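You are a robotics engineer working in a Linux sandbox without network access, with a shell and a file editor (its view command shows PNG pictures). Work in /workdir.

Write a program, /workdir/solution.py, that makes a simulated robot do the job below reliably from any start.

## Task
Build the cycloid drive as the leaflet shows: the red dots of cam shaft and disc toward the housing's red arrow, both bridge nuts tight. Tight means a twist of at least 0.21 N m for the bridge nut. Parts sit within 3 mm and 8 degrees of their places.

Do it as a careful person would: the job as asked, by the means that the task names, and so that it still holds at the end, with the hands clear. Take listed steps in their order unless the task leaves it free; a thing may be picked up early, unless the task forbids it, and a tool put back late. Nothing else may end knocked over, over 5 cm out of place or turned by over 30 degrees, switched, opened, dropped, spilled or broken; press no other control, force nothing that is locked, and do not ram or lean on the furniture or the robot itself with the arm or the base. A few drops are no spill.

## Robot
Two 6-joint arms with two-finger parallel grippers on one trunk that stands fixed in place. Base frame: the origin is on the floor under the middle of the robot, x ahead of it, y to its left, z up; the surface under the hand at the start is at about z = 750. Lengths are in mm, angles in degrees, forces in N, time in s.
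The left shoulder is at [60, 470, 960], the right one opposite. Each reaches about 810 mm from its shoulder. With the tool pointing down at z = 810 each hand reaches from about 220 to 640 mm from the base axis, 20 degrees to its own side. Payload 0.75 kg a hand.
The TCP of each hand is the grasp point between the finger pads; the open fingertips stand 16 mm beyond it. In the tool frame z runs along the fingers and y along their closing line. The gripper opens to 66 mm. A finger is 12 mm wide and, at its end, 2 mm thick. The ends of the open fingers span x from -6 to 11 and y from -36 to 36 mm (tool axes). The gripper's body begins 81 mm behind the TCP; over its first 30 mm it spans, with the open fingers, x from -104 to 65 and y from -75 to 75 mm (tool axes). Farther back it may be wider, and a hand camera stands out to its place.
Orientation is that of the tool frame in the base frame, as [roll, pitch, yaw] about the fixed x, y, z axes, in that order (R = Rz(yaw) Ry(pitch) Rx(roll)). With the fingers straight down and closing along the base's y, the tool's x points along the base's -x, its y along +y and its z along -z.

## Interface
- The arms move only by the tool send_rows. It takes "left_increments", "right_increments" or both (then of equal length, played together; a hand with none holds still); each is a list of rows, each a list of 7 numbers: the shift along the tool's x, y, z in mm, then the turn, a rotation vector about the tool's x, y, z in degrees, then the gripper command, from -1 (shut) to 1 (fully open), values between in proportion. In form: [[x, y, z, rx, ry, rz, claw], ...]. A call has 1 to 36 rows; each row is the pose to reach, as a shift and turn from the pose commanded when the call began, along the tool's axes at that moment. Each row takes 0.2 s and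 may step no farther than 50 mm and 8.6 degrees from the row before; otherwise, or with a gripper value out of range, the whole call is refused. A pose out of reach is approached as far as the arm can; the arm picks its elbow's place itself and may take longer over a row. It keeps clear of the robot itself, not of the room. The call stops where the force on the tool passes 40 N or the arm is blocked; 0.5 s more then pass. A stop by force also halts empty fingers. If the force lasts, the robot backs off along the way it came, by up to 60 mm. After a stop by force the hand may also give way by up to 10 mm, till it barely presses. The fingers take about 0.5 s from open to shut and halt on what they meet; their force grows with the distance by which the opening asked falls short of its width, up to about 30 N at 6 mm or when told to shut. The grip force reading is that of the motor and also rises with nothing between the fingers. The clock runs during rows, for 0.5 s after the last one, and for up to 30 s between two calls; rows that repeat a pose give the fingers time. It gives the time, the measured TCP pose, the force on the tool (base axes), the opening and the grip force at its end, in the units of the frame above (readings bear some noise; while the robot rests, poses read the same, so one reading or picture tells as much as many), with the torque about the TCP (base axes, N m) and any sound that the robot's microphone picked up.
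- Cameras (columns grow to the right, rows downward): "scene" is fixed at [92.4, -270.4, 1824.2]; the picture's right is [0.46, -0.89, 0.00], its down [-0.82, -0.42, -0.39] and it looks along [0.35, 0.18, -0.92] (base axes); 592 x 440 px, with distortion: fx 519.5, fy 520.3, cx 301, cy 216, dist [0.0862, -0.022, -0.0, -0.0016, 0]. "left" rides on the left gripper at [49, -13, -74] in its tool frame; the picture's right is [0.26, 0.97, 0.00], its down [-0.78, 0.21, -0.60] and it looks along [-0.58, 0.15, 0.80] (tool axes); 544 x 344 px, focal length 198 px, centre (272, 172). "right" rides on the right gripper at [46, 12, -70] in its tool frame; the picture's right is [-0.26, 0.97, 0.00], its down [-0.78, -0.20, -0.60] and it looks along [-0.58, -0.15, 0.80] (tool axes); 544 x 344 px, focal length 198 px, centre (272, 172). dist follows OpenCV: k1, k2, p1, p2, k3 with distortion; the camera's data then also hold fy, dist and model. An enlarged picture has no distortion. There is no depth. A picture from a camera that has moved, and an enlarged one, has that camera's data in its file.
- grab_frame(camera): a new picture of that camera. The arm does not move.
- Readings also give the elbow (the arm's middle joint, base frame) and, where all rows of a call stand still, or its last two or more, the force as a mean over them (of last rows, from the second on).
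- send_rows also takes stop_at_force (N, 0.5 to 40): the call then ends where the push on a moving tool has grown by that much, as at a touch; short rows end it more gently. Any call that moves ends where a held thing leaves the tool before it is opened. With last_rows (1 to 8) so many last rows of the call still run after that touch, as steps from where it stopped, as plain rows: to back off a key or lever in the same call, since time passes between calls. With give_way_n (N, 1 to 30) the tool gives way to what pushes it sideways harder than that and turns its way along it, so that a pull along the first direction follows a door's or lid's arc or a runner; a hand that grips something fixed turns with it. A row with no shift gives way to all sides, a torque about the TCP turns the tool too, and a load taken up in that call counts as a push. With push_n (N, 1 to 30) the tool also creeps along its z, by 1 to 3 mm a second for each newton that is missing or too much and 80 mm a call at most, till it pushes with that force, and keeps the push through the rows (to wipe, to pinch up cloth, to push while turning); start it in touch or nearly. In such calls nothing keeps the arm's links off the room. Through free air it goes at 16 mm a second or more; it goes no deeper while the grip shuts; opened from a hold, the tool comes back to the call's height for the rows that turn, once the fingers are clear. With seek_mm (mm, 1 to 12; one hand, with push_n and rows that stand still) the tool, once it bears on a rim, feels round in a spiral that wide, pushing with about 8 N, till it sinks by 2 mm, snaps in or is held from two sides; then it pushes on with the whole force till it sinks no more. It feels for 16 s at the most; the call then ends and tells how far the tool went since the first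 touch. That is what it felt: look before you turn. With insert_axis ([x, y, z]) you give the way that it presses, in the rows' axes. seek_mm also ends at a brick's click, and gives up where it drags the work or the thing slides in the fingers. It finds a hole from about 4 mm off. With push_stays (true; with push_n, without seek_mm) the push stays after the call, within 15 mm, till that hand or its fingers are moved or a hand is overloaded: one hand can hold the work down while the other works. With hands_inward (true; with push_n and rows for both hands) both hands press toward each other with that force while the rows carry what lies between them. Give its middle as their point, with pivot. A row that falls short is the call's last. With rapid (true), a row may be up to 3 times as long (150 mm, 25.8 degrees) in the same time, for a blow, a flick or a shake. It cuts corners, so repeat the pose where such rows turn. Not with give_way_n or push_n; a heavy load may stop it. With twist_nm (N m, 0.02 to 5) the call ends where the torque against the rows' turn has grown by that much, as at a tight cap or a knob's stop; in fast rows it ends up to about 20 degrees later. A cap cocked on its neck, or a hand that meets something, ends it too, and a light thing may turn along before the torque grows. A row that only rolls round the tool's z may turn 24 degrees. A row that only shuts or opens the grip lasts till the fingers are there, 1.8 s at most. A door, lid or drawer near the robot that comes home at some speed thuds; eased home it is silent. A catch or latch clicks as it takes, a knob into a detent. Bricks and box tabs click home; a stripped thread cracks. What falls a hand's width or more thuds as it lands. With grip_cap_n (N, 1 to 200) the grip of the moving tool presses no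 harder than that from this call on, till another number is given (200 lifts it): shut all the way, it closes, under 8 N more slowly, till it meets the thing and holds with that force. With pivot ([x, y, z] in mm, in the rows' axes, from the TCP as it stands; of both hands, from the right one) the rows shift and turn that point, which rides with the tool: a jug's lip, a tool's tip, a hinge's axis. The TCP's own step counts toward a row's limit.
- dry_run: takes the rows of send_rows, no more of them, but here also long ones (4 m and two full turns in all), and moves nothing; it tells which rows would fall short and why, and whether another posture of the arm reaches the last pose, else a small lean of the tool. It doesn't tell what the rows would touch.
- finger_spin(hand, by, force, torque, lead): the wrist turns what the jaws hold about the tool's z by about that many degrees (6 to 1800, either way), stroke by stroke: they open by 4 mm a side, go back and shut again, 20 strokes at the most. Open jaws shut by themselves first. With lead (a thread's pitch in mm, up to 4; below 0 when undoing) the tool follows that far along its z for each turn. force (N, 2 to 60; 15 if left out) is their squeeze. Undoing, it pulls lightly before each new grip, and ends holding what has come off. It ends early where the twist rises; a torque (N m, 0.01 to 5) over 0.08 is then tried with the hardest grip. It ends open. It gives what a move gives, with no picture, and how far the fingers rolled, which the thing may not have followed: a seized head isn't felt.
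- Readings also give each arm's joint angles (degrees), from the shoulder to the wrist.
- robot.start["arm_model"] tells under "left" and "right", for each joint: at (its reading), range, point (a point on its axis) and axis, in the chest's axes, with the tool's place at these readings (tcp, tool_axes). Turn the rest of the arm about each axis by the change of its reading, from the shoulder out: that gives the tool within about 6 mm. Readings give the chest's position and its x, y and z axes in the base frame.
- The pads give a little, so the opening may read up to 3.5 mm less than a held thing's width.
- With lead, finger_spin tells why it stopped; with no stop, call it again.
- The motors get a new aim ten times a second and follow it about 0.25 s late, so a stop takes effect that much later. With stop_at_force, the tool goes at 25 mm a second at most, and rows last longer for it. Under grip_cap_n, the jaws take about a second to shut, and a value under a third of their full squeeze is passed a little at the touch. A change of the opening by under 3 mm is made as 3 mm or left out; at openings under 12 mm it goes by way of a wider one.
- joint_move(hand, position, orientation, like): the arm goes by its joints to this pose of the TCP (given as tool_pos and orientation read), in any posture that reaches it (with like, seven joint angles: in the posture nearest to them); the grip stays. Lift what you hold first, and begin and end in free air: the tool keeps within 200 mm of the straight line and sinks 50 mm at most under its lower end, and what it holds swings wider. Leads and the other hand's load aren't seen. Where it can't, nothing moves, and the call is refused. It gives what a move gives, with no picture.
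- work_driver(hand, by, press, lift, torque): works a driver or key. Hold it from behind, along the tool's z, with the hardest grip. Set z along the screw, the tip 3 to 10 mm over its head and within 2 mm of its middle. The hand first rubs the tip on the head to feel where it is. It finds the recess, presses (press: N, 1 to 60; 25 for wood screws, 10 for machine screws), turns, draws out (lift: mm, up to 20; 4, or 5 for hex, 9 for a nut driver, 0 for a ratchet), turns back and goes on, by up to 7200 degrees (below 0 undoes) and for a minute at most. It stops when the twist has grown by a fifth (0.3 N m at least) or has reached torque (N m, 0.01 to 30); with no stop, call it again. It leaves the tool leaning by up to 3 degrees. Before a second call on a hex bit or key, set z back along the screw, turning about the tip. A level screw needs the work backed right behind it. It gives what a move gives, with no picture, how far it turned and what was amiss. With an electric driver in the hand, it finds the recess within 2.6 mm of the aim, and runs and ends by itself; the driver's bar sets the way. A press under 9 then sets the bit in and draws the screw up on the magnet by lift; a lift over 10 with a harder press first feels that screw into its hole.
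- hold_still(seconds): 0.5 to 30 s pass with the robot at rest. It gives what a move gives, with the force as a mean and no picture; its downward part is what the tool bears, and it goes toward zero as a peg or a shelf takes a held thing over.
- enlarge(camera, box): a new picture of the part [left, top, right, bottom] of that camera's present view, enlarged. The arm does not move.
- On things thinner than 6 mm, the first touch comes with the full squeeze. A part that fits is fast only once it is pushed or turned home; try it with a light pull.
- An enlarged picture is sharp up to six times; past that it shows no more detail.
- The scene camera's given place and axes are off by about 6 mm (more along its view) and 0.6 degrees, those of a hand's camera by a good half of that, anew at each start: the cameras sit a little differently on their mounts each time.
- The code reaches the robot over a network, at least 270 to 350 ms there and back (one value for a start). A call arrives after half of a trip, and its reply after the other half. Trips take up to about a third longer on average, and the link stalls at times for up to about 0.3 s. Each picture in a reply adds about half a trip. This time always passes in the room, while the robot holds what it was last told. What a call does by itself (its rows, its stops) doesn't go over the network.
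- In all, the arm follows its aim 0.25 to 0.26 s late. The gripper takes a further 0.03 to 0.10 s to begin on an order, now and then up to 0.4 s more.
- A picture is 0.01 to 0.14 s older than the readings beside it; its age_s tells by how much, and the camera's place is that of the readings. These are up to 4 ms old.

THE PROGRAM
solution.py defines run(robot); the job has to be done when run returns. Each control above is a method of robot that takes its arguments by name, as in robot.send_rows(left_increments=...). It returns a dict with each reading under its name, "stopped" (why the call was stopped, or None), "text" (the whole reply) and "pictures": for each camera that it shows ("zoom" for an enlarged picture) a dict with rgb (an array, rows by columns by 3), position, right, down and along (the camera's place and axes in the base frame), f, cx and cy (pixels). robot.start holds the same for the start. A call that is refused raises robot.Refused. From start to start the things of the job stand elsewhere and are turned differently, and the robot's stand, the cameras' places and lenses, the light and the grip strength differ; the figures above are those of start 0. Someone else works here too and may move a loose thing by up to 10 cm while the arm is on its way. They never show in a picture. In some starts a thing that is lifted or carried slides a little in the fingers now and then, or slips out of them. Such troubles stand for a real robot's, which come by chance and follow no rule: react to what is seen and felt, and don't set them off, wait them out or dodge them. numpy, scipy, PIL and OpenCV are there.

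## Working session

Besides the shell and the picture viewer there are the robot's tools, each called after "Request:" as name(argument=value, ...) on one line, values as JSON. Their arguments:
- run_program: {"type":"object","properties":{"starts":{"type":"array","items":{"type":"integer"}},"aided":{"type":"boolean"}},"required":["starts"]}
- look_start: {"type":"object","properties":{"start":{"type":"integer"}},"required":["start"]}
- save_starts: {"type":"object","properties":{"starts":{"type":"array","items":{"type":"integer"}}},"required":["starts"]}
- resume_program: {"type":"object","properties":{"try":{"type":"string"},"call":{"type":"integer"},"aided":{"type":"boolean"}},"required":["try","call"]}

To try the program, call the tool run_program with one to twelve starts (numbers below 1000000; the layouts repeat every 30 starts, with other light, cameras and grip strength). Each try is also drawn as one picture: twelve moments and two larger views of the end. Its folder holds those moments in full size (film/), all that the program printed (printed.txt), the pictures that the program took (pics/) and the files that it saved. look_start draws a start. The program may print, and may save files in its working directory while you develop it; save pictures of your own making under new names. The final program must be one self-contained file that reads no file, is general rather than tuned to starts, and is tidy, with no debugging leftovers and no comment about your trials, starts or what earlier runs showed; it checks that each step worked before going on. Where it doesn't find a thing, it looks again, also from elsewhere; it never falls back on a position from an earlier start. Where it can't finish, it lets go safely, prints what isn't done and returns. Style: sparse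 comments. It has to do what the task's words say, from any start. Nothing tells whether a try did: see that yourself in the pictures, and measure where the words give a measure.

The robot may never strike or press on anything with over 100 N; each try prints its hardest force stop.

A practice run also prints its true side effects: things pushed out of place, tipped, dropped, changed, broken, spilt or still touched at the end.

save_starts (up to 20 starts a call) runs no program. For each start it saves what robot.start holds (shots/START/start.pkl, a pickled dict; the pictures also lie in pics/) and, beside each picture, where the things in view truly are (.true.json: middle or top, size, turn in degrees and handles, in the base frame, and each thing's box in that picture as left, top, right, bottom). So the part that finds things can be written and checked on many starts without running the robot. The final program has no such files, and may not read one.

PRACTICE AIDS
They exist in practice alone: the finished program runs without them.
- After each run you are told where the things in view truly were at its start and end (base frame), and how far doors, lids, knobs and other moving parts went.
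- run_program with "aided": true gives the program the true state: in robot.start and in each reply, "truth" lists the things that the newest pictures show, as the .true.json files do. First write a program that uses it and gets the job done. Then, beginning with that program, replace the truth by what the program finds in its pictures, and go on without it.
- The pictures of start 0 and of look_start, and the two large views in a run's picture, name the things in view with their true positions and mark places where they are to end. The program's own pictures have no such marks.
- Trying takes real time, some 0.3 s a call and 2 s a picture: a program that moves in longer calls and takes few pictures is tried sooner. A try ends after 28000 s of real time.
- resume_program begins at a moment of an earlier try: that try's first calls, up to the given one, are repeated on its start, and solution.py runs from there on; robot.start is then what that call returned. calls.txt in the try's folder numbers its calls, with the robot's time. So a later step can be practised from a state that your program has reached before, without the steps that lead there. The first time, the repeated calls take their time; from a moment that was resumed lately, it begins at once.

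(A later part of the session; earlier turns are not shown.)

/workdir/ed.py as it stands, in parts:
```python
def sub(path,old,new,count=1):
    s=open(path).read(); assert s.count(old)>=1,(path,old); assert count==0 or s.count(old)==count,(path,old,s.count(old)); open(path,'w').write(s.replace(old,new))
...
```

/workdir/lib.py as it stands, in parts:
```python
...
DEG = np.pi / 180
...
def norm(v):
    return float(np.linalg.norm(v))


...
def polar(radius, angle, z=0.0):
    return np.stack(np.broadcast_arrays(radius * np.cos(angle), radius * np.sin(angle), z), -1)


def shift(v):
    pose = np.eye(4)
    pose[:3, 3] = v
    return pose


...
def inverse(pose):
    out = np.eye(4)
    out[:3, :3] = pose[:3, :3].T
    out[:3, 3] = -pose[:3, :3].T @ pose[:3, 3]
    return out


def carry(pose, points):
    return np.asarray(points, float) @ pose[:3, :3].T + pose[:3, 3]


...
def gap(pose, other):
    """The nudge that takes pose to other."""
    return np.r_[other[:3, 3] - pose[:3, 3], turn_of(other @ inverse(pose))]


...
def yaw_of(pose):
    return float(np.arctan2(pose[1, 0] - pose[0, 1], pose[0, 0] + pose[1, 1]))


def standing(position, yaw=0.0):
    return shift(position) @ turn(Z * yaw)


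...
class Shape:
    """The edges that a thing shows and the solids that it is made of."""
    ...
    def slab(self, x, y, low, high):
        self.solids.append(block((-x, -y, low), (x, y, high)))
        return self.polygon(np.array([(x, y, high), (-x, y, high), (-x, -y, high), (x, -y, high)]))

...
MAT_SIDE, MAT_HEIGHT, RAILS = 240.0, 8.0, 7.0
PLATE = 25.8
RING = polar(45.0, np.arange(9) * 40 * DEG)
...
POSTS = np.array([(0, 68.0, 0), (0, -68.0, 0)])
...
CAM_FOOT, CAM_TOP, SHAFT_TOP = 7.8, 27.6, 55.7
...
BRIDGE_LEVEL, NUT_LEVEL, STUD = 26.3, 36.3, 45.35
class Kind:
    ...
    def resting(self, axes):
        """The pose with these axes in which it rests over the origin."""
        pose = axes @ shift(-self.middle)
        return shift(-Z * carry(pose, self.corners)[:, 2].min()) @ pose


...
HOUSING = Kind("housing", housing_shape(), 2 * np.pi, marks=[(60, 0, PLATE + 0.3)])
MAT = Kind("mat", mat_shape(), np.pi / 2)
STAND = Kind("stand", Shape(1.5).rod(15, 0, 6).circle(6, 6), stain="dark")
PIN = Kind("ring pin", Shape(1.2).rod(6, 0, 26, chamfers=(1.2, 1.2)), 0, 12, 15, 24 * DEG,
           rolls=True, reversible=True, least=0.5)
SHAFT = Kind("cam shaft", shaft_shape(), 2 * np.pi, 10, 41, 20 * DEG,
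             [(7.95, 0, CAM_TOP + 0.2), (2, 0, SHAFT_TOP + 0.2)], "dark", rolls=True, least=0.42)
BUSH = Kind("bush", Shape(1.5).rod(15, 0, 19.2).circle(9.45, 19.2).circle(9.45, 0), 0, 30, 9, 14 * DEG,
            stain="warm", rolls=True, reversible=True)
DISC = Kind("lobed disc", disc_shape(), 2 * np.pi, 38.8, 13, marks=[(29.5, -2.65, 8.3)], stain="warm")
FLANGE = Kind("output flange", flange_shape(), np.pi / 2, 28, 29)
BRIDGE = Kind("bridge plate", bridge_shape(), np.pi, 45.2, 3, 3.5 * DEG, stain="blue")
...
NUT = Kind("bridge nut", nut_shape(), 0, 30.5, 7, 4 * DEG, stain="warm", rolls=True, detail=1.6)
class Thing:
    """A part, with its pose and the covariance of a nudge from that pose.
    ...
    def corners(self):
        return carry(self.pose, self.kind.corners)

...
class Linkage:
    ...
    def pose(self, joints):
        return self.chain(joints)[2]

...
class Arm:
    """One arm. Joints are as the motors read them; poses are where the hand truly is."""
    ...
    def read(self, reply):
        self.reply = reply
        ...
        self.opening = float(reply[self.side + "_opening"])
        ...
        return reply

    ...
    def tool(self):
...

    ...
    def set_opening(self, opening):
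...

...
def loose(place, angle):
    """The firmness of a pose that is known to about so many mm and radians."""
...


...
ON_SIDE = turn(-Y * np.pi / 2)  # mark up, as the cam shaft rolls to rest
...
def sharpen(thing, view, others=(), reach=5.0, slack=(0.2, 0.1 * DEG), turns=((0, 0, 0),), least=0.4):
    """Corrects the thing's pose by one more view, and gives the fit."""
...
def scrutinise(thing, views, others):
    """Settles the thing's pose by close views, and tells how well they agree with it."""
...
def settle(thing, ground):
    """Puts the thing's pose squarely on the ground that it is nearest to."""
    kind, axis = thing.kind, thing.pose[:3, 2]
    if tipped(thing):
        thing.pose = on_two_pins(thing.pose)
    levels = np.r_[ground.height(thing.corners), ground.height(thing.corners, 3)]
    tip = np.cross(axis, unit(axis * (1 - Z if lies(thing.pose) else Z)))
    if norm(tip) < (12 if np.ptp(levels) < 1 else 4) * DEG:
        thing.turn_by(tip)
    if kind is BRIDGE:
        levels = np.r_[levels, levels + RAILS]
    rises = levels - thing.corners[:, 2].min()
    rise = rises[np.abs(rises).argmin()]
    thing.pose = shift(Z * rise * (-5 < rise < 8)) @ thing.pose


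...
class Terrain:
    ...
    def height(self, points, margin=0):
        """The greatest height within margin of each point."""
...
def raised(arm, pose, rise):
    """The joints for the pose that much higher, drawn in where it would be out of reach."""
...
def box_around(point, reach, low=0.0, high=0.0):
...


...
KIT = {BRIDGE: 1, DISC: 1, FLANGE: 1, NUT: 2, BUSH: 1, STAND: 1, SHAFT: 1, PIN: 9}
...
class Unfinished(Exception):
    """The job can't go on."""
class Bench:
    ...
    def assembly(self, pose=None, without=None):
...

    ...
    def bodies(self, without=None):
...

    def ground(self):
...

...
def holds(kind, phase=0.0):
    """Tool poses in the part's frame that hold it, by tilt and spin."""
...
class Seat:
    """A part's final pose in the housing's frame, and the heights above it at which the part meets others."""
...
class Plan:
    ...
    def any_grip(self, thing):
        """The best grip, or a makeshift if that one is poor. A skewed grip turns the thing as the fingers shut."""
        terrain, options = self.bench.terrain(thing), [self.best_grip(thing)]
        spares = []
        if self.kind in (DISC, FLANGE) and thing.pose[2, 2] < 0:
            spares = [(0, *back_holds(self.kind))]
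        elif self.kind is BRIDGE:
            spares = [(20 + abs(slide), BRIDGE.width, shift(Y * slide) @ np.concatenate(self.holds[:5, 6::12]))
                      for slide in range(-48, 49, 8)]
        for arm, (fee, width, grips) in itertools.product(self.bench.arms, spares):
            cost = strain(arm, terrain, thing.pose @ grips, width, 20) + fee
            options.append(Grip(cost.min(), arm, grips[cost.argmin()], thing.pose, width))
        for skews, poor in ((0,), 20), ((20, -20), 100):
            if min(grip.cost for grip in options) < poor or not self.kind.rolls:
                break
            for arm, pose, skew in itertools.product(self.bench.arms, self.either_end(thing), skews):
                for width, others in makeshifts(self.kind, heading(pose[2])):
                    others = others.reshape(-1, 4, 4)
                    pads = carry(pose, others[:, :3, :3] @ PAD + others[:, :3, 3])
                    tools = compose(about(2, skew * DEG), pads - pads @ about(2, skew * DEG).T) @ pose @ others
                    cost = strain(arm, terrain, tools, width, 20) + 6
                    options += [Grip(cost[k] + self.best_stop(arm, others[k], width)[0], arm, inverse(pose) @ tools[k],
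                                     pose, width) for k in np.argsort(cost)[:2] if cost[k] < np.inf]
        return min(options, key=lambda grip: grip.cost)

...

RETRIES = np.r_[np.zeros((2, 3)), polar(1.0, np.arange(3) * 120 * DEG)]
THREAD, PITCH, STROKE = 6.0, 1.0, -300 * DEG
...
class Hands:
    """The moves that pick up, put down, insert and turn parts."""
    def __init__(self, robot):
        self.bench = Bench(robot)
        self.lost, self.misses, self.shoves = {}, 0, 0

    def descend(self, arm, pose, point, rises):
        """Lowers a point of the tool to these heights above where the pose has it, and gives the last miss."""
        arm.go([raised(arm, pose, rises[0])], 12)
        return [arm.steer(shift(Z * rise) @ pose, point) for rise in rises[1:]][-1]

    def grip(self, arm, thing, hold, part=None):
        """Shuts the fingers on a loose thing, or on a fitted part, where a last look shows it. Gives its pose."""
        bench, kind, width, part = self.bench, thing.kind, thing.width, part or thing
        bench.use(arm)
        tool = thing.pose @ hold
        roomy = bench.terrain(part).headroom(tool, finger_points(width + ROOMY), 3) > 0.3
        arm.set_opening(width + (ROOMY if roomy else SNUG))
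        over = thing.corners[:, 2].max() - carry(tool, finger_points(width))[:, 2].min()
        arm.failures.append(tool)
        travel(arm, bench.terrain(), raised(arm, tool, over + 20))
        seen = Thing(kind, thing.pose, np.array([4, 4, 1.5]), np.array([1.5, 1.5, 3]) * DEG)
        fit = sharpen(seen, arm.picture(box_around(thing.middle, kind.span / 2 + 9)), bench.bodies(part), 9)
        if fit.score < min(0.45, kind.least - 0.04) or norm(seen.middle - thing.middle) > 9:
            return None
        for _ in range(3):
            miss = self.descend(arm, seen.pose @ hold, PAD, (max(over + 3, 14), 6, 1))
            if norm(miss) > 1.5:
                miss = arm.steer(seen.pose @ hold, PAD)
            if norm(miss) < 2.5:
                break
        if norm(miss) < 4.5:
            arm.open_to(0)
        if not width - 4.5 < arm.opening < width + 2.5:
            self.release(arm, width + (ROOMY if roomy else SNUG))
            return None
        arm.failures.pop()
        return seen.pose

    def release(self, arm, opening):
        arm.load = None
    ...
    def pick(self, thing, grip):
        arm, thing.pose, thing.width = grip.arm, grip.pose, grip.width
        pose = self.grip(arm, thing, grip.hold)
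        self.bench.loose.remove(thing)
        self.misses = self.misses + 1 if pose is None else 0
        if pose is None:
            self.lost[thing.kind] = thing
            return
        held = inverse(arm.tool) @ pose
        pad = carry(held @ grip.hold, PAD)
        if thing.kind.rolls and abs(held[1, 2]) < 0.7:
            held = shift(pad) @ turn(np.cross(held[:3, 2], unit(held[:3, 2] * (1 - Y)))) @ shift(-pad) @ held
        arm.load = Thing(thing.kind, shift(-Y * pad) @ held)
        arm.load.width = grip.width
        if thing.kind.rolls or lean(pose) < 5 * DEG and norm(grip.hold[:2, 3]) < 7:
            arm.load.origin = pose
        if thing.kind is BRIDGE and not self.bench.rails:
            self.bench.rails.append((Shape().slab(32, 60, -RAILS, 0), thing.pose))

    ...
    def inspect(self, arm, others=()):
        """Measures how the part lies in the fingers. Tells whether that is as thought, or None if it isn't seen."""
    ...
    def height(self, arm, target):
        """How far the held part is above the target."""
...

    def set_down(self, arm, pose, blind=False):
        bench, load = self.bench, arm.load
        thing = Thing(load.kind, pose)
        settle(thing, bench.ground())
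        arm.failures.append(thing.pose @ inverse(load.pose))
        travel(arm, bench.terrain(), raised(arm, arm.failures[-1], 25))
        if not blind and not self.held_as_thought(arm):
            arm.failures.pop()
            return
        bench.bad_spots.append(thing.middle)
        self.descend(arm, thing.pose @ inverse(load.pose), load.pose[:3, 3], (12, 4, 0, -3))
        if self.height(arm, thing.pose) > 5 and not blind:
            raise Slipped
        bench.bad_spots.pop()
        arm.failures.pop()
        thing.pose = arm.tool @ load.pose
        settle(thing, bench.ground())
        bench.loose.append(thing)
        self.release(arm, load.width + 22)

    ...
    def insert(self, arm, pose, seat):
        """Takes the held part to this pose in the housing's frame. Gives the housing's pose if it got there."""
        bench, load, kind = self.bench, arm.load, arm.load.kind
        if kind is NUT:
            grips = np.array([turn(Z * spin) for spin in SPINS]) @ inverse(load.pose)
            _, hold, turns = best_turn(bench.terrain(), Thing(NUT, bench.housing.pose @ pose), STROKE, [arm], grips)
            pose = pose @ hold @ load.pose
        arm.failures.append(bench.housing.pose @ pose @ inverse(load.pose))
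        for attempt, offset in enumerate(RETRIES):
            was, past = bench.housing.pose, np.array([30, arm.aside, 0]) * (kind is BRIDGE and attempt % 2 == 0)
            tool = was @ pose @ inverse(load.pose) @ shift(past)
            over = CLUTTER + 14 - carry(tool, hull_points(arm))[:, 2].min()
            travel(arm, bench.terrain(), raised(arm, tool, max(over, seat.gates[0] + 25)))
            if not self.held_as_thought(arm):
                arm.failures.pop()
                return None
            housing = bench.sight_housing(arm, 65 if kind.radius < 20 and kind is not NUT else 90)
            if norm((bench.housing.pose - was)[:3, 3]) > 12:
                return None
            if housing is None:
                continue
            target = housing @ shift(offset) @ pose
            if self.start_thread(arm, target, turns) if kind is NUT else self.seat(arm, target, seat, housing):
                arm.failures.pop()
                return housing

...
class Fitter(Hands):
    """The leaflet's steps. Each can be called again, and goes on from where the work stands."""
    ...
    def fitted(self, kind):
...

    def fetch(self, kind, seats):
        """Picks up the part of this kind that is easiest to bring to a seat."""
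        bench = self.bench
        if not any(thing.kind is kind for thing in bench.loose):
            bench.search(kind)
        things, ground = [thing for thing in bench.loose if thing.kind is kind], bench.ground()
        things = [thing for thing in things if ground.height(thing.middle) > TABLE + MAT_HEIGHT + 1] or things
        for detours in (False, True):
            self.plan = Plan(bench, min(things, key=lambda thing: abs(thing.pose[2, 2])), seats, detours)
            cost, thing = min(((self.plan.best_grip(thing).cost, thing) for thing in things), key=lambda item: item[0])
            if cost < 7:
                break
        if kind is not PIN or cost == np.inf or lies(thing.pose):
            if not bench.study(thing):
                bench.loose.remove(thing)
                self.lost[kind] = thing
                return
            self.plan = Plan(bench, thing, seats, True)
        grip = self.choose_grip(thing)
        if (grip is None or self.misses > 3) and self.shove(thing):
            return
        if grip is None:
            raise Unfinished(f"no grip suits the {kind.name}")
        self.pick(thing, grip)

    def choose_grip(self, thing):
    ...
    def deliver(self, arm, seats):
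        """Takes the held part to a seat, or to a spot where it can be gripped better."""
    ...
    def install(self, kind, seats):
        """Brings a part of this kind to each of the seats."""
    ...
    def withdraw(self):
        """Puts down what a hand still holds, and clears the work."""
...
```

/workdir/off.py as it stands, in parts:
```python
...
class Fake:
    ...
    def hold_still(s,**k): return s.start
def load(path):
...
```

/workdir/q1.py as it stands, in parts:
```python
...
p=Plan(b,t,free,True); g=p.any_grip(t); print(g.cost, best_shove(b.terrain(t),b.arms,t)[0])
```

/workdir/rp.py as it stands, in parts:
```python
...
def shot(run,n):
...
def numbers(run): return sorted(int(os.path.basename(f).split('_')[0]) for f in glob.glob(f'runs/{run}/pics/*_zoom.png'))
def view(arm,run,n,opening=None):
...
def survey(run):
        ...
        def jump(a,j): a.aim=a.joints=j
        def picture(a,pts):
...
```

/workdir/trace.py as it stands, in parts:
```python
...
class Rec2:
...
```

View /workdir/v/m.png

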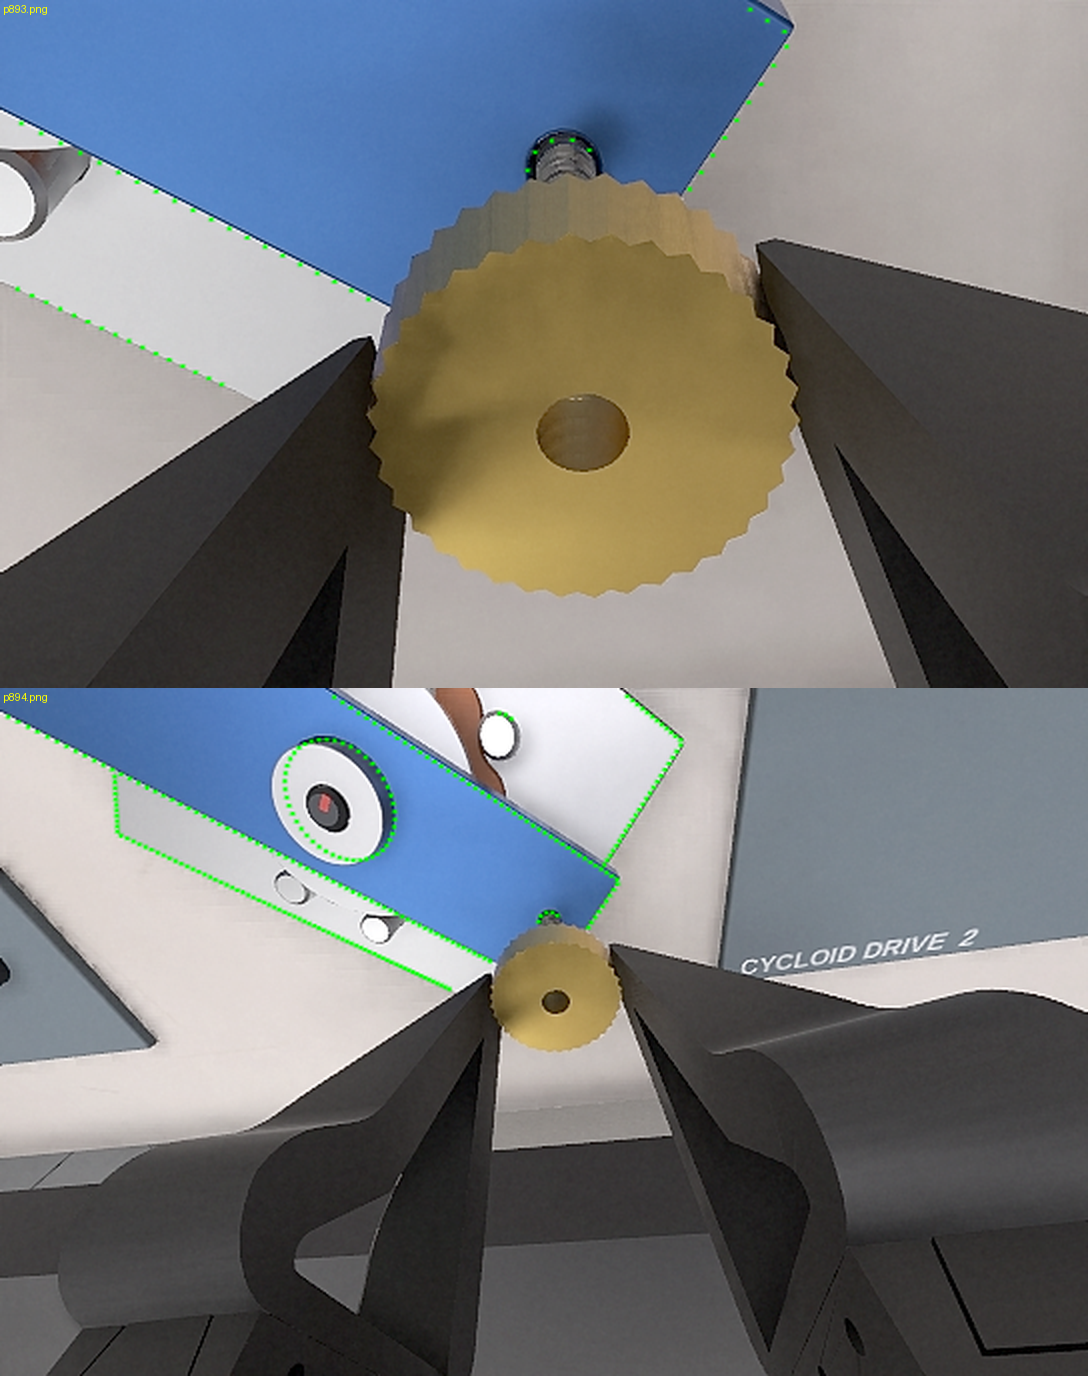

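```bash
cd /workdir; cat ed.py; cat build.py; cat > e8.py <<'E'
exec(open('ed.py').read())
sub(F,"""    rises = levels - thing.corners[:, 2].min()
    rise = rises[np.abs(rises).argmin()]
""","""    corners = thing.corners
    sunk = (ground.height(corners[:, None] + polar(3, np.arange(8) * np.pi / 4)).min(1) - corners[:, 2]).max()
    rises = levels - corners[:, 2].min()
    rise = rises[(np.abs(rises) + 0.8 * np.maximum(sunk - rises, 0)).argmin()]
""")
sub(P,"spares = [(20 + abs(slide),","spares = [(100 + abs(slide),")
sub(J,"""        if grip is None:
            raise Unfinished(f"no grip suits the {kind.name}")
        self.pick(thing, grip)
""","""        if grip is not None:
            self.pick(thing, grip)
        elif self.misses > 5:
            raise Unfinished(f"no grip suits the {kind.name}")
        else:
            self.misses += 1
            self.give_up(thing)
""")
sub(J,"""                bench.loose.remove(thing)
                self.lost[kind] = thing
                return
""","""                self.give_up(thing)
                return
""")
sub(J,"""        bench.loose.remove(thing)
        self.lost[thing.kind] = thing
        self.descend(""","""        self.give_up(thing)
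        self.descend(""")
sub(J,"""    def descend(self, arm, pose, point, rises):""","""    def give_up(self, thing):
        \"\"\"Marks a loose thing as one that has to be looked for again.\"\"\"
        self.bench.loose.remove(thing)
        self.lost[thing.kind] = thing

    def descend(self, arm, pose, point, rises):""")
s=open(J).read().replace('give_up','lose'); open(J,'w').write(s)
sub(J,"self.lost, self.misses, self.shoves = {}, 0, 0","self.lost, self.misses, self.shoves = {}, 0, 0\n        self.tries, self.stopovers = 0, 0")
sub(J,"""        bench.bad_spots.pop()
        arm.failures.pop()
""","""        bench.bad_spots.pop()
        self.stopovers += 1
        if self.stopovers < 4:
            arm.failures.pop()
""")
sub(J,"RETRIES = np.r_[np.zeros((2, 3)), polar(1.0, np.arange(3) * 120 * DEG)]",
"RETRIES = np.r_[np.zeros((2, 3)), polar(1.0, np.arange(3) * 120 * DEG), polar(1.8, np.arange(5) * 144 * DEG)]")
sub(J,"for attempt, offset in enumerate(RETRIES):","for attempt in range(5):")
sub(J,"""                arm.failures.pop()
                return None
            housing = bench.sight""","""                if not attempt:
                    arm.failures.pop()
                return None
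            housing = bench.sight""")
sub(J,"""            target = housing @ shift(offset) @ pose
""","""            target, self.tries = housing @ shift(RETRIES[self.tries % len(RETRIES)]) @ pose, self.tries + 1
""")
sub(J,"""                arm.failures.pop()
                return housing
""","""                arm.failures.pop()
                self.tries, self.stopovers = 0, 0
                return housing
""")
E
python3 e8.py; python3 build.py -; python3 q1.py; python3 q2.py
```

```text
def sub(path,old,new,count=1):
    s=open(path).read(); assert s.count(old)>=1,(path,old); assert count==0 or s.count(old)==count,(path,old,s.count(old)); open(path,'w').write(s.replace(old,new))
def between(path,start,end,new):
    s=open(path).read(); i=s.index(start); j=s.index(end,i+1) if end else len(s); open(path,'w').write(s[:i]+new+s[j:])
G,K,V,A,S,F,R,B,P,J,N=('/workdir/src/'+n+'.py' for n in '10_geometry 20_parts 30_view 40_arm 45_survey 48_find 50_room 60_bench 70_plan 80_job 90_run'.split())
import glob,sys
s=''.join(open(f).read() for f in sorted(glob.glob('/workdir/src/*.py')))
open('/workdir/lib.py','w').write(s)
if sys.argv[1:]!=['-']:
    open('/workdir/solution.py','w').write(s+''.join(open(f).read() for f in sys.argv[1:]))
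(558, 560) 0.55 [372.94  74.22 760.8 ] 95.70469329419132 [-0.45 -0.89 -0.1 ]
  settled [372.94  74.22 760.23] 95.70469329419132
(562, 564) 0.57 [372.21  74.14 760.39] 96.31220268133116 [-0.45 -0.89 -0.11]
  settled [372.21  74.14 765.26] 96.31220268133116
(558, 560) 0.54 [372.83  74.28 761.12] 84.3729126840934 [0.45 0.89 0.1 ]
  settled [372.83  74.28 760.22] 84.3729126840934
(562, 564) 0.57 [372.19  74.16 760.54] 83.71797995999266 [0.45 0.89 0.11]
  settled [372.19  74.16 760.33] 83.71797995999266
23.70283551063517 0.5620000688820559
0.95 [ 330.71 -111.03  755.68] 0.4969431341532432 179.68691972538744
[ 330.71 -111.03  755.  ]
20.552947803487687 right [[ 0.    1.    0.   -0.  ]
 [ 0.97 -0.    0.24 -6.9 ]
 [ 0.24  0.   -0.97 17.05]
 [ 0.    0.    0.    1.  ]] 14.0
tool [[  -0.     -1.     -0.    329.83]
 [  -1.      0.     -0.01 -109.2 ]
 [   0.01    0.     -1.    790.97]
 [   0.      0.      0.      1.  ]]
20.017336172458073 [467.46  -2.02 802.1 ] <lib.Seat object at 0x7f0efbcdee40>
0.9191276806253809 [ 0.11 -0.07 -0.49 -0.19 13.53 -0.22]
20.017336172458073 [467.46  -2.02 802.1 ] <lib.Seat object at 0x7f0efbcdee40>
left seat -168.64803310038803 [[ inf  inf  inf 1.96  inf]
 [ inf  inf  inf  inf 1.99]]
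left seat 11.351966899611982 [[ inf  inf  inf  inf 1.99]
 [ inf  inf  inf 1.96  inf]]
right seat -168.64803310038803 [[ inf  inf  inf  inf 4.02]
 [ inf  inf  inf 6.16  inf]]
right seat 11.351966899611982 [[ inf  inf  inf 6.16  inf]
 [ inf  inf  inf  inf 4.02]]
```

```bash
cd /workdir; cat src/50_room.py | sed -n 1,60p; cat >> q1.py <<'E'
g=b.ground(); t=Thing(PIN,standing([373,74,758],62*DEG)@PIN.resting(ON_SIDE)); vs=[view(a,run,n,66) for n in (558,560)]; scrutinise(t,vs,b.bodies(t))
c=t.corners; print(np.c_[c,g.height(c),g.height(c,3),g.height(c[:, None] + polar(3, np.arange(8) * np.pi / 4)).min(1)][::3]); print([ (m.pose[:3,3],yaw_of(m.pose)/DEG) for m in b.mats], b.housing.pose[:3,3],yaw_of(b.housing.pose)/DEG)
E
python3 q1.py | tail -32
```

```text
# ---------------------------------------------------------------- room to move

CLUTTER = TABLE + 68


def own_frame():
    """The plate that the arms stand on, and their feet."""
    shape = Shape()
    shape.solids = [block((0, -700, TABLE), (178, 700, 833))]
    for y in (470, -470):
        shape.rod(120, TABLE, 843, (60, y)).rod(98, TABLE, 900, (60, y))
    return shape, np.eye(4)


OWN_FRAME = own_frame()


class Terrain:
    """The height of everything on the table, to tell where a hand may go."""

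    ORIGIN, SIZE = np.array([60.0, -760.0]), (760, 1520)
    LEAFLET_LEAN, LEAFLET_HEIGHT = 0.45, 270.0

    def __init__(self, bodies, leaflet=np.inf, sides=(-np.inf, np.inf)):
        x, y = (np.arange(count) + first for count, first in zip(self.SIZE, self.ORIGIN))
        self.heights = np.full(self.SIZE, TABLE, np.float32)
        self.heights[:, (y < sides[0]) | (y > sides[1])] = CLUTTER
        wall = TABLE + np.clip((x - leaflet) / self.LEAFLET_LEAN, 0, self.LEAFLET_HEIGHT)
        np.maximum(self.heights, wall[:, None], out=self.heights)
        for shape, pose in [OWN_FRAME] + bodies:
            for solid in shape.solids:
                self.paint(solid, pose)
        self.widened = {0: self.heights}

    def paint(self, solid, pose):
        corners = carry(pose, solid.corners)[:, :2] - self.ORIGIN
        low = np.clip(np.floor(corners.min(0)), 0, self.SIZE).astype(int)
        high = np.clip(np.ceil(corners.max(0)) + 1, 0, self.SIZE).astype(int)
        x, y = np.ogrid[low[0]:high[0], low[1]:high[1]]
        planes = solid.planes @ inverse(pose)
        steep = np.where(np.abs(planes[:, 2]) < 1e-4, 1e-4, planes[:, 2])
        z = -((x[..., None] + self.ORIGIN[0]) * planes[:, 0] + (y[..., None] + self.ORIGIN[1]) * planes[:, 1]
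              + planes[:, 3] - 0.3) / steep
        top, bottom = z[..., steep > 0].min(-1), z[..., steep < 0].max(-1)
        window = self.heights[low[0]:high[0], low[1]:high[1]]
        window[:] = np.where(top >= bottom, np.maximum(window, top - 0.3), window)

    def height(self, points, margin=0):
        """The greatest height within margin of each point."""
        if margin not in self.widened:
            kernel = cv2.getStructuringElement(cv2.MORPH_ELLIPSE if margin < 8 else cv2.MORPH_RECT,
                                               (2 * margin + 1,) * 2)
            self.widened[margin] = cv2.dilate(self.heights, kernel)
        cells = np.clip(np.rint(points[..., :2] - self.ORIGIN).astype(int), 0, np.array(self.SIZE) - 1)
        return self.widened[margin][cells[..., 0], cells[..., 1]]

    def headroom(self, poses, points, margin, floor=TABLE):
        """For each pose, how far the lowest of these points stays above what is beneath it."""
 [376.25  86.86 764.43 758.   758.   758.  ]
 [375.13  87.77 761.05 758.   758.   758.  ]
 [376.52  87.39 757.67 758.   758.   758.  ]
 [379.59  85.95 756.27 758.   758.   758.  ]
 [382.56  84.3  757.67 758.   758.   758.  ]
 [383.68  83.4  761.05 758.   758.   758.  ]
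 [382.3   83.78 764.43 758.   758.   758.  ]
 [378.63  84.06 766.92 758.   758.   758.  ]
 [374.92  86.12 765.18 758.   758.   758.  ]
 [373.52  87.25 760.95 758.   758.   758.  ]
 [375.25  86.77 756.72 758.   758.   758.  ]
 [379.1   84.98 754.97 758.   758.   758.  ]
 [382.8   82.91 756.72 758.   758.   758.  ]
 [384.2   81.78 760.95 758.   758.   758.  ]
 [382.47  82.26 765.17 758.   758.   758.  ]
 [367.43  62.15 763.6  750.   750.   750.  ]
 [364.46  63.8  762.2  750.   750.   750.  ]
 [363.34  64.7  758.82 750.   758.   750.  ]
 [364.73  64.32 755.43 750.   750.   750.  ]
 [367.8   62.88 754.03 750.   750.   750.  ]
 [370.77  61.23 755.43 750.   750.   750.  ]
 [371.89  60.33 758.81 750.   750.   750.  ]
 [370.51  60.71 762.2  750.   750.   750.  ]
 [367.93  63.12 764.9  750.   750.   750.  ]
 [364.22  65.19 763.15 750.   758.   750.  ]
 [362.82  66.31 758.92 750.   758.   750.  ]
 [364.55  65.84 754.69 750.   758.   750.  ]
 [368.39  64.04 752.94 750.   753.09 750.  ]
 [372.1   61.97 754.69 750.   750.   750.  ]
 [373.5   60.85 758.92 750.   750.   750.  ]
 [371.77  61.32 763.14 750.   750.   750.  ]]
[(array([ 412.86, -411.9 ,  750.  ]), 1.0857133078354702), (array([399.93, 187.17, 750.  ]), -0.10531680823329051)] [ 365.53 -133.42  750.  ] -57.89026755505112
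```

```bash
cd /workdir; cat > e9.py <<'E'
exec(open('ed.py').read())
sub(F,"""    rise = rises[(np.abs(rises) + 0.8 * np.maximum(sunk - rises, 0)).argmin()]
""","""    rise = max(rises[np.abs(rises).argmin()], sunk if sunk < 5 else -np.inf)
""")
E
python3 e9.py; python3 build.py -; python3 q1.py | head -10
cat > x152.py <<'E'

def setup(robot):
    R=Rec2(robot); R.start=pickle.load(open('/workdir/shots/152/start.pkl','rb'))
    f=Fitter(R); b=f.bench; d=pickle.load(open('/workdir/v/survey_054_start152.pkl','rb'))
    for a,e in zip(b.arms,d['err']): a.errors=e
    K={k.name:k for k in KIT}
    b.housing=Thing(HOUSING,d['h']); b.mats=[Thing(MAT,p) for p in d['mats']]; b.extent=b.housing.corners
    loose=[Thing(K[n],p) for n,p in d['loose']]
    b.rails=[(Shape().slab(32,60,-RAILS,0),t.pose) for t in loose if t.kind is BRIDGE]
    b.loose=[t for t in loose if t.kind in (NUT,STAND)]
    b.fitted=[Thing(PIN,standing(h+Z*(PLATE-8))) for h in RING]+[Thing(k,standing(p+Z*PLATE)) for k,p in ((SHAFT,-CAM_FOOT*Z),(BUSH,3*X),(DISC,3*X),(FLANGE,2.7*Z),(BRIDGE,BRIDGE_LEVEL*Z))]
    r=R.hold_still(seconds=0.5)
    for a in b.arms: a.read(r); a.aim=a.joints
    a=b.busy=b.arms[1]; a.set_opening(0); a.load=Thing(NUT,inverse(holds(NUT)[0,0])); a.load.width=NUT.width
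    b.loose.remove(min((t for t in b.loose if t.kind is NUT),key=lambda t:norm(t.middle-GONE)))
    a.jump(raised(a,a.tool,25))
    return f,b,a
def peek(f,a,name):
    b=f.bench; was=a.load.pose
    f.inspect(a); nut=a.tool@a.load.pose; rel=gap(was,a.load.pose)/U; a.load.pose=was
    v=a.picture(box_around(b.housing.pose[:3,3]+Z*PLATE,90))
    seen=Thing(HOUSING,b.housing.pose,np.array([3,3,0.8]),np.array([0.3,0.3,1.5])*DEG); sharpen(seen,v,[p.body for p in b.assembly()],7,least=.5)
    stud=carry(seen.pose,POSTS[1]+Z*(PLATE+STUD))
    br=Thing(BRIDGE,seen.pose@b.fitted[-1].pose,2,1*DEG); sharpen(br,v,[],4)
    say('PEEK',name,'nut',nut[:3,3],'stud',stud,'by bridge',carry(br.pose,POSTS[1]+Z*19.05),'nut-stud',nut[:3,3]-stud,'in hand',rel,'j',a.joints/DEG,st(a))
def run(robot):
    try:
        f,b,a=setup(robot)
        _sink=Arm.sink; _wig=Hands.wiggle
        def sink(arm,d): peek(f,arm,'before sink'); _sink(arm,d); peek(f,arm,'after sink')
        def wig(s,arm): _wig(s,arm); peek(f,arm,'after wiggle')
        Arm.sink,Hands.wiggle=sink,wig
        seats=[Seat(POSTS[1]+NUT_LEVEL*Z,0,(STUD-NUT_LEVEL,))]
        f.deliver(a,seats)
        Arm.sink,Hands.wiggle=_sink,_wig
        f.install(NUT,[Seat(post + NUT_LEVEL * Z, 0, (STUD - NUT_LEVEL,)) for post in POSTS])
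        f.withdraw()
    except Exception: say(traceback.format_exc()); print('FAILED',traceback.format_exc()[-300:])
E
python3 - <<'E'
from rp import *
run='054_start152'; b=survey(run); a=b.arms[1]
print([(t.kind.name,t.middle) for t in b.loose if t.kind is NUT])
for n in (880,881,882,883,884,885,886):
    try: v=view(a,run,n); print(n,a.tool[:3,3])
    except Exception as e: pass
E
```

```text
(558, 560) 0.55 [372.94  74.22 760.8 ] 95.70469329419132 [-0.45 -0.89 -0.1 ]
  settled [372.94  74.22 762.8 ] 95.70469329419132
(562, 564) 0.57 [372.15  74.22 760.91] 96.46527471303608 [-0.45 -0.89 -0.11]
  settled [372.15  74.22 762.63] 96.46527471303608
(558, 560) 0.54 [372.83  74.28 761.12] 84.3729126840934 [0.45 0.89 0.1 ]
  settled [372.83  74.28 762.81] 84.3729126840934
(562, 564) 0.57 [372.16  74.21 760.87] 83.65643411720376 [0.45 0.89 0.11]
  settled [372.16  74.21 762.66] 83.65643411720376
9.403309309242662 0.20796300747985014
[[379.42  85.57 769.49 758.   758.   758.  ]
[('bridge nut', array([482.43, 104.66, 765.5 ])), ('bridge nut', array([465.28, 242.92, 765.5 ]))]
881 [284.76 -32.15 880.55]
883 [215.3    7.   864.25]
886 [283.17 -10.69 800.14]
```

```bash
cd /workdir; python3 - <<'E'
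from rp import *
run='054_start152'; b=survey(run)
for n in numbers(run):
    if 856<n<900:
        s=shot(run,n); print(n,s.get('camera'),s['position'])
E
sed -n 850,895p runs/054_start152/calls.txt | tr '\n' ';'
```

```text
857 None [355.5, -201.3, 937.6]
860 None [396.2, 217.5, 918.1]
863 None [453.8, 310.9, 919.4]
866 None [405.3, 263.9, 878.7]
872 None [237.3, 36.4, 867.9]
881 None [318.0, -88.3, 947.3]
883 None [213.4, -15.1, 954.3]
886 None [255.0, -57.0, 877.6]
893 None [398.0, -239.7, 940.1]
894 None [397.9, -239.8, 940.1]
850 1695.8 s send_rows;851 1696.2 s enlarge;852 1701.3 s send_rows;853 1701.7 s enlarge;854 1703.2 s dry_run;855 1706.7 s send_rows;856 1707.1 s enlarge;857 1708.8 s send_rows;858 1710.6 s send_rows;859 1712.3 s send_rows;860 1713.9 s send_rows;861 1720.8 s send_rows;862 1721.2 s enlarge;863 1721.8 s enlarge;864 1723.5 s send_rows;865 1725.2 s send_rows;866 1726.6 s send_rows;867 1728.0 s send_rows;868 1730.3 s send_rows;869 1732.0 s send_rows;870 1737.8 s send_rows;871 1739.6 s send_rows;872 1741.8 s send_rows;873 1742.1 s enlarge;874 1749.5 s send_rows;875 1749.8 s enlarge;876 1751.9 s send_rows;877 1753.5 s send_rows;878 1755.2 s send_rows;879 1756.7 s send_rows;880 1758.4 s send_rows;881 1760.5 s send_rows;882 1765.2 s send_rows;883 1765.6 s enlarge;884 1770.8 s send_rows;885 1771.2 s enlarge;886 1772.5 s dry_run;887 1776.3 s send_rows;888 1776.6 s enlarge;889 1778.4 s send_rows;890 1780.1 s send_rows;891 1781.8 s send_rows;892 1783.5 s send_rows;893 1790.6 s send_rows;894 1791.0 s enlarge;895 1791.7 s enlarge;
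```

```bash
cd /workdir; sed -i 's/GONE/np.array([465,243,765])/' x152.py; python3 build.py trace.py x152.py; python3 -c "import ast;ast.parse(open('solution.py').read())"
```

```text
(no output)
```

Request:
resume_program(try="054_start152", call=861, aided=true)

```text
start 152: the program ran to its end; ended at 2152 s after 212 calls; force stops 0; side effects: none; picture: runs/056_start152/film.png
truly, at the start (base frame, mm): drive housing middle [388.0, -171.0, 786.0], turned 52.0 degrees; ring pin middle [339.0, 229.0, 771.0], turned -16.0 degrees; ring pin middle [269.0, 173.0, 756.0], turned -151.0 degrees; ring pin middle [323.0, 127.0, 771.0], turned -90.0 degrees; ring pin middle [390.0, 274.0, 763.0], turned 89.0 degrees; ring pin middle [452.0, 183.0, 771.0], turned -122.0 degrees; ring pin middle [402.0, 174.0, 771.0], turned 102.0 degrees; ring pin middle [283.0, 232.0, 771.0], turned -135.0 degrees; ring pin middle [488.0, 191.0, 771.0], turned -1.0 degrees; ring pin middle [386.0, 132.0, 771.0], turned 70.0 degrees; cam shaft middle [502.0, 301.0, 759.0], turned -3.0 degrees; bronze bush middle [526.0, 14.0, 764.0], turned -154.0 degrees; lobed disc middle [312.0, -361.0, 768.0], turned 60.0 degrees; output flange middle [362.0, -512.0, 779.0], turned 28.0 degrees; bridge plate middle [472.0, -423.0, 770.0], turned -89.0 degrees; bridge nut middle [459.0, 241.0, 765.0], turned 82.0 degrees
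truly, at the end (base frame, mm): drive housing middle [387.0, -172.0, 786.0], turned 52.0 degrees; ring pin middle [422.0, -200.0, 781.0], turned -68.0 degrees; ring pin middle [420.0, -142.0, 781.0], turned -60.0 degrees; ring pin middle [396.0, -217.0, 781.0], turned -115.0 degrees; ring pin middle [365.0, -212.0, 781.0], turned 22.0 degrees; ring pin middle [393.0, -128.0, 781.0], turned -172.0 degrees; ring pin middle [431.0, -171.0, 781.0], turned 49.0 degrees; ring pin middle [344.0, -158.0, 781.0], turned -172.0 degrees; ring pin middle [363.0, -134.0, 781.0], turned -54.0 degrees; ring pin middle [345.0, -189.0, 781.0], turned -132.0 degrees; cam shaft middle [389.0, -174.0, 796.0], turned 51.0 degrees; lobed disc middle [388.0, -175.0, 786.0], turned 52.0 degrees; output flange middle [386.0, -172.0, 799.0], turned 52.0 degrees; bridge plate middle [387.0, -173.0, 807.0], turned -128.0 degrees; bridge nut middle [344.0, -225.0, 825.0], turned -128.0 degrees; bridge nut middle [429.0, -119.0, 825.0], turned -69.0 degrees
```

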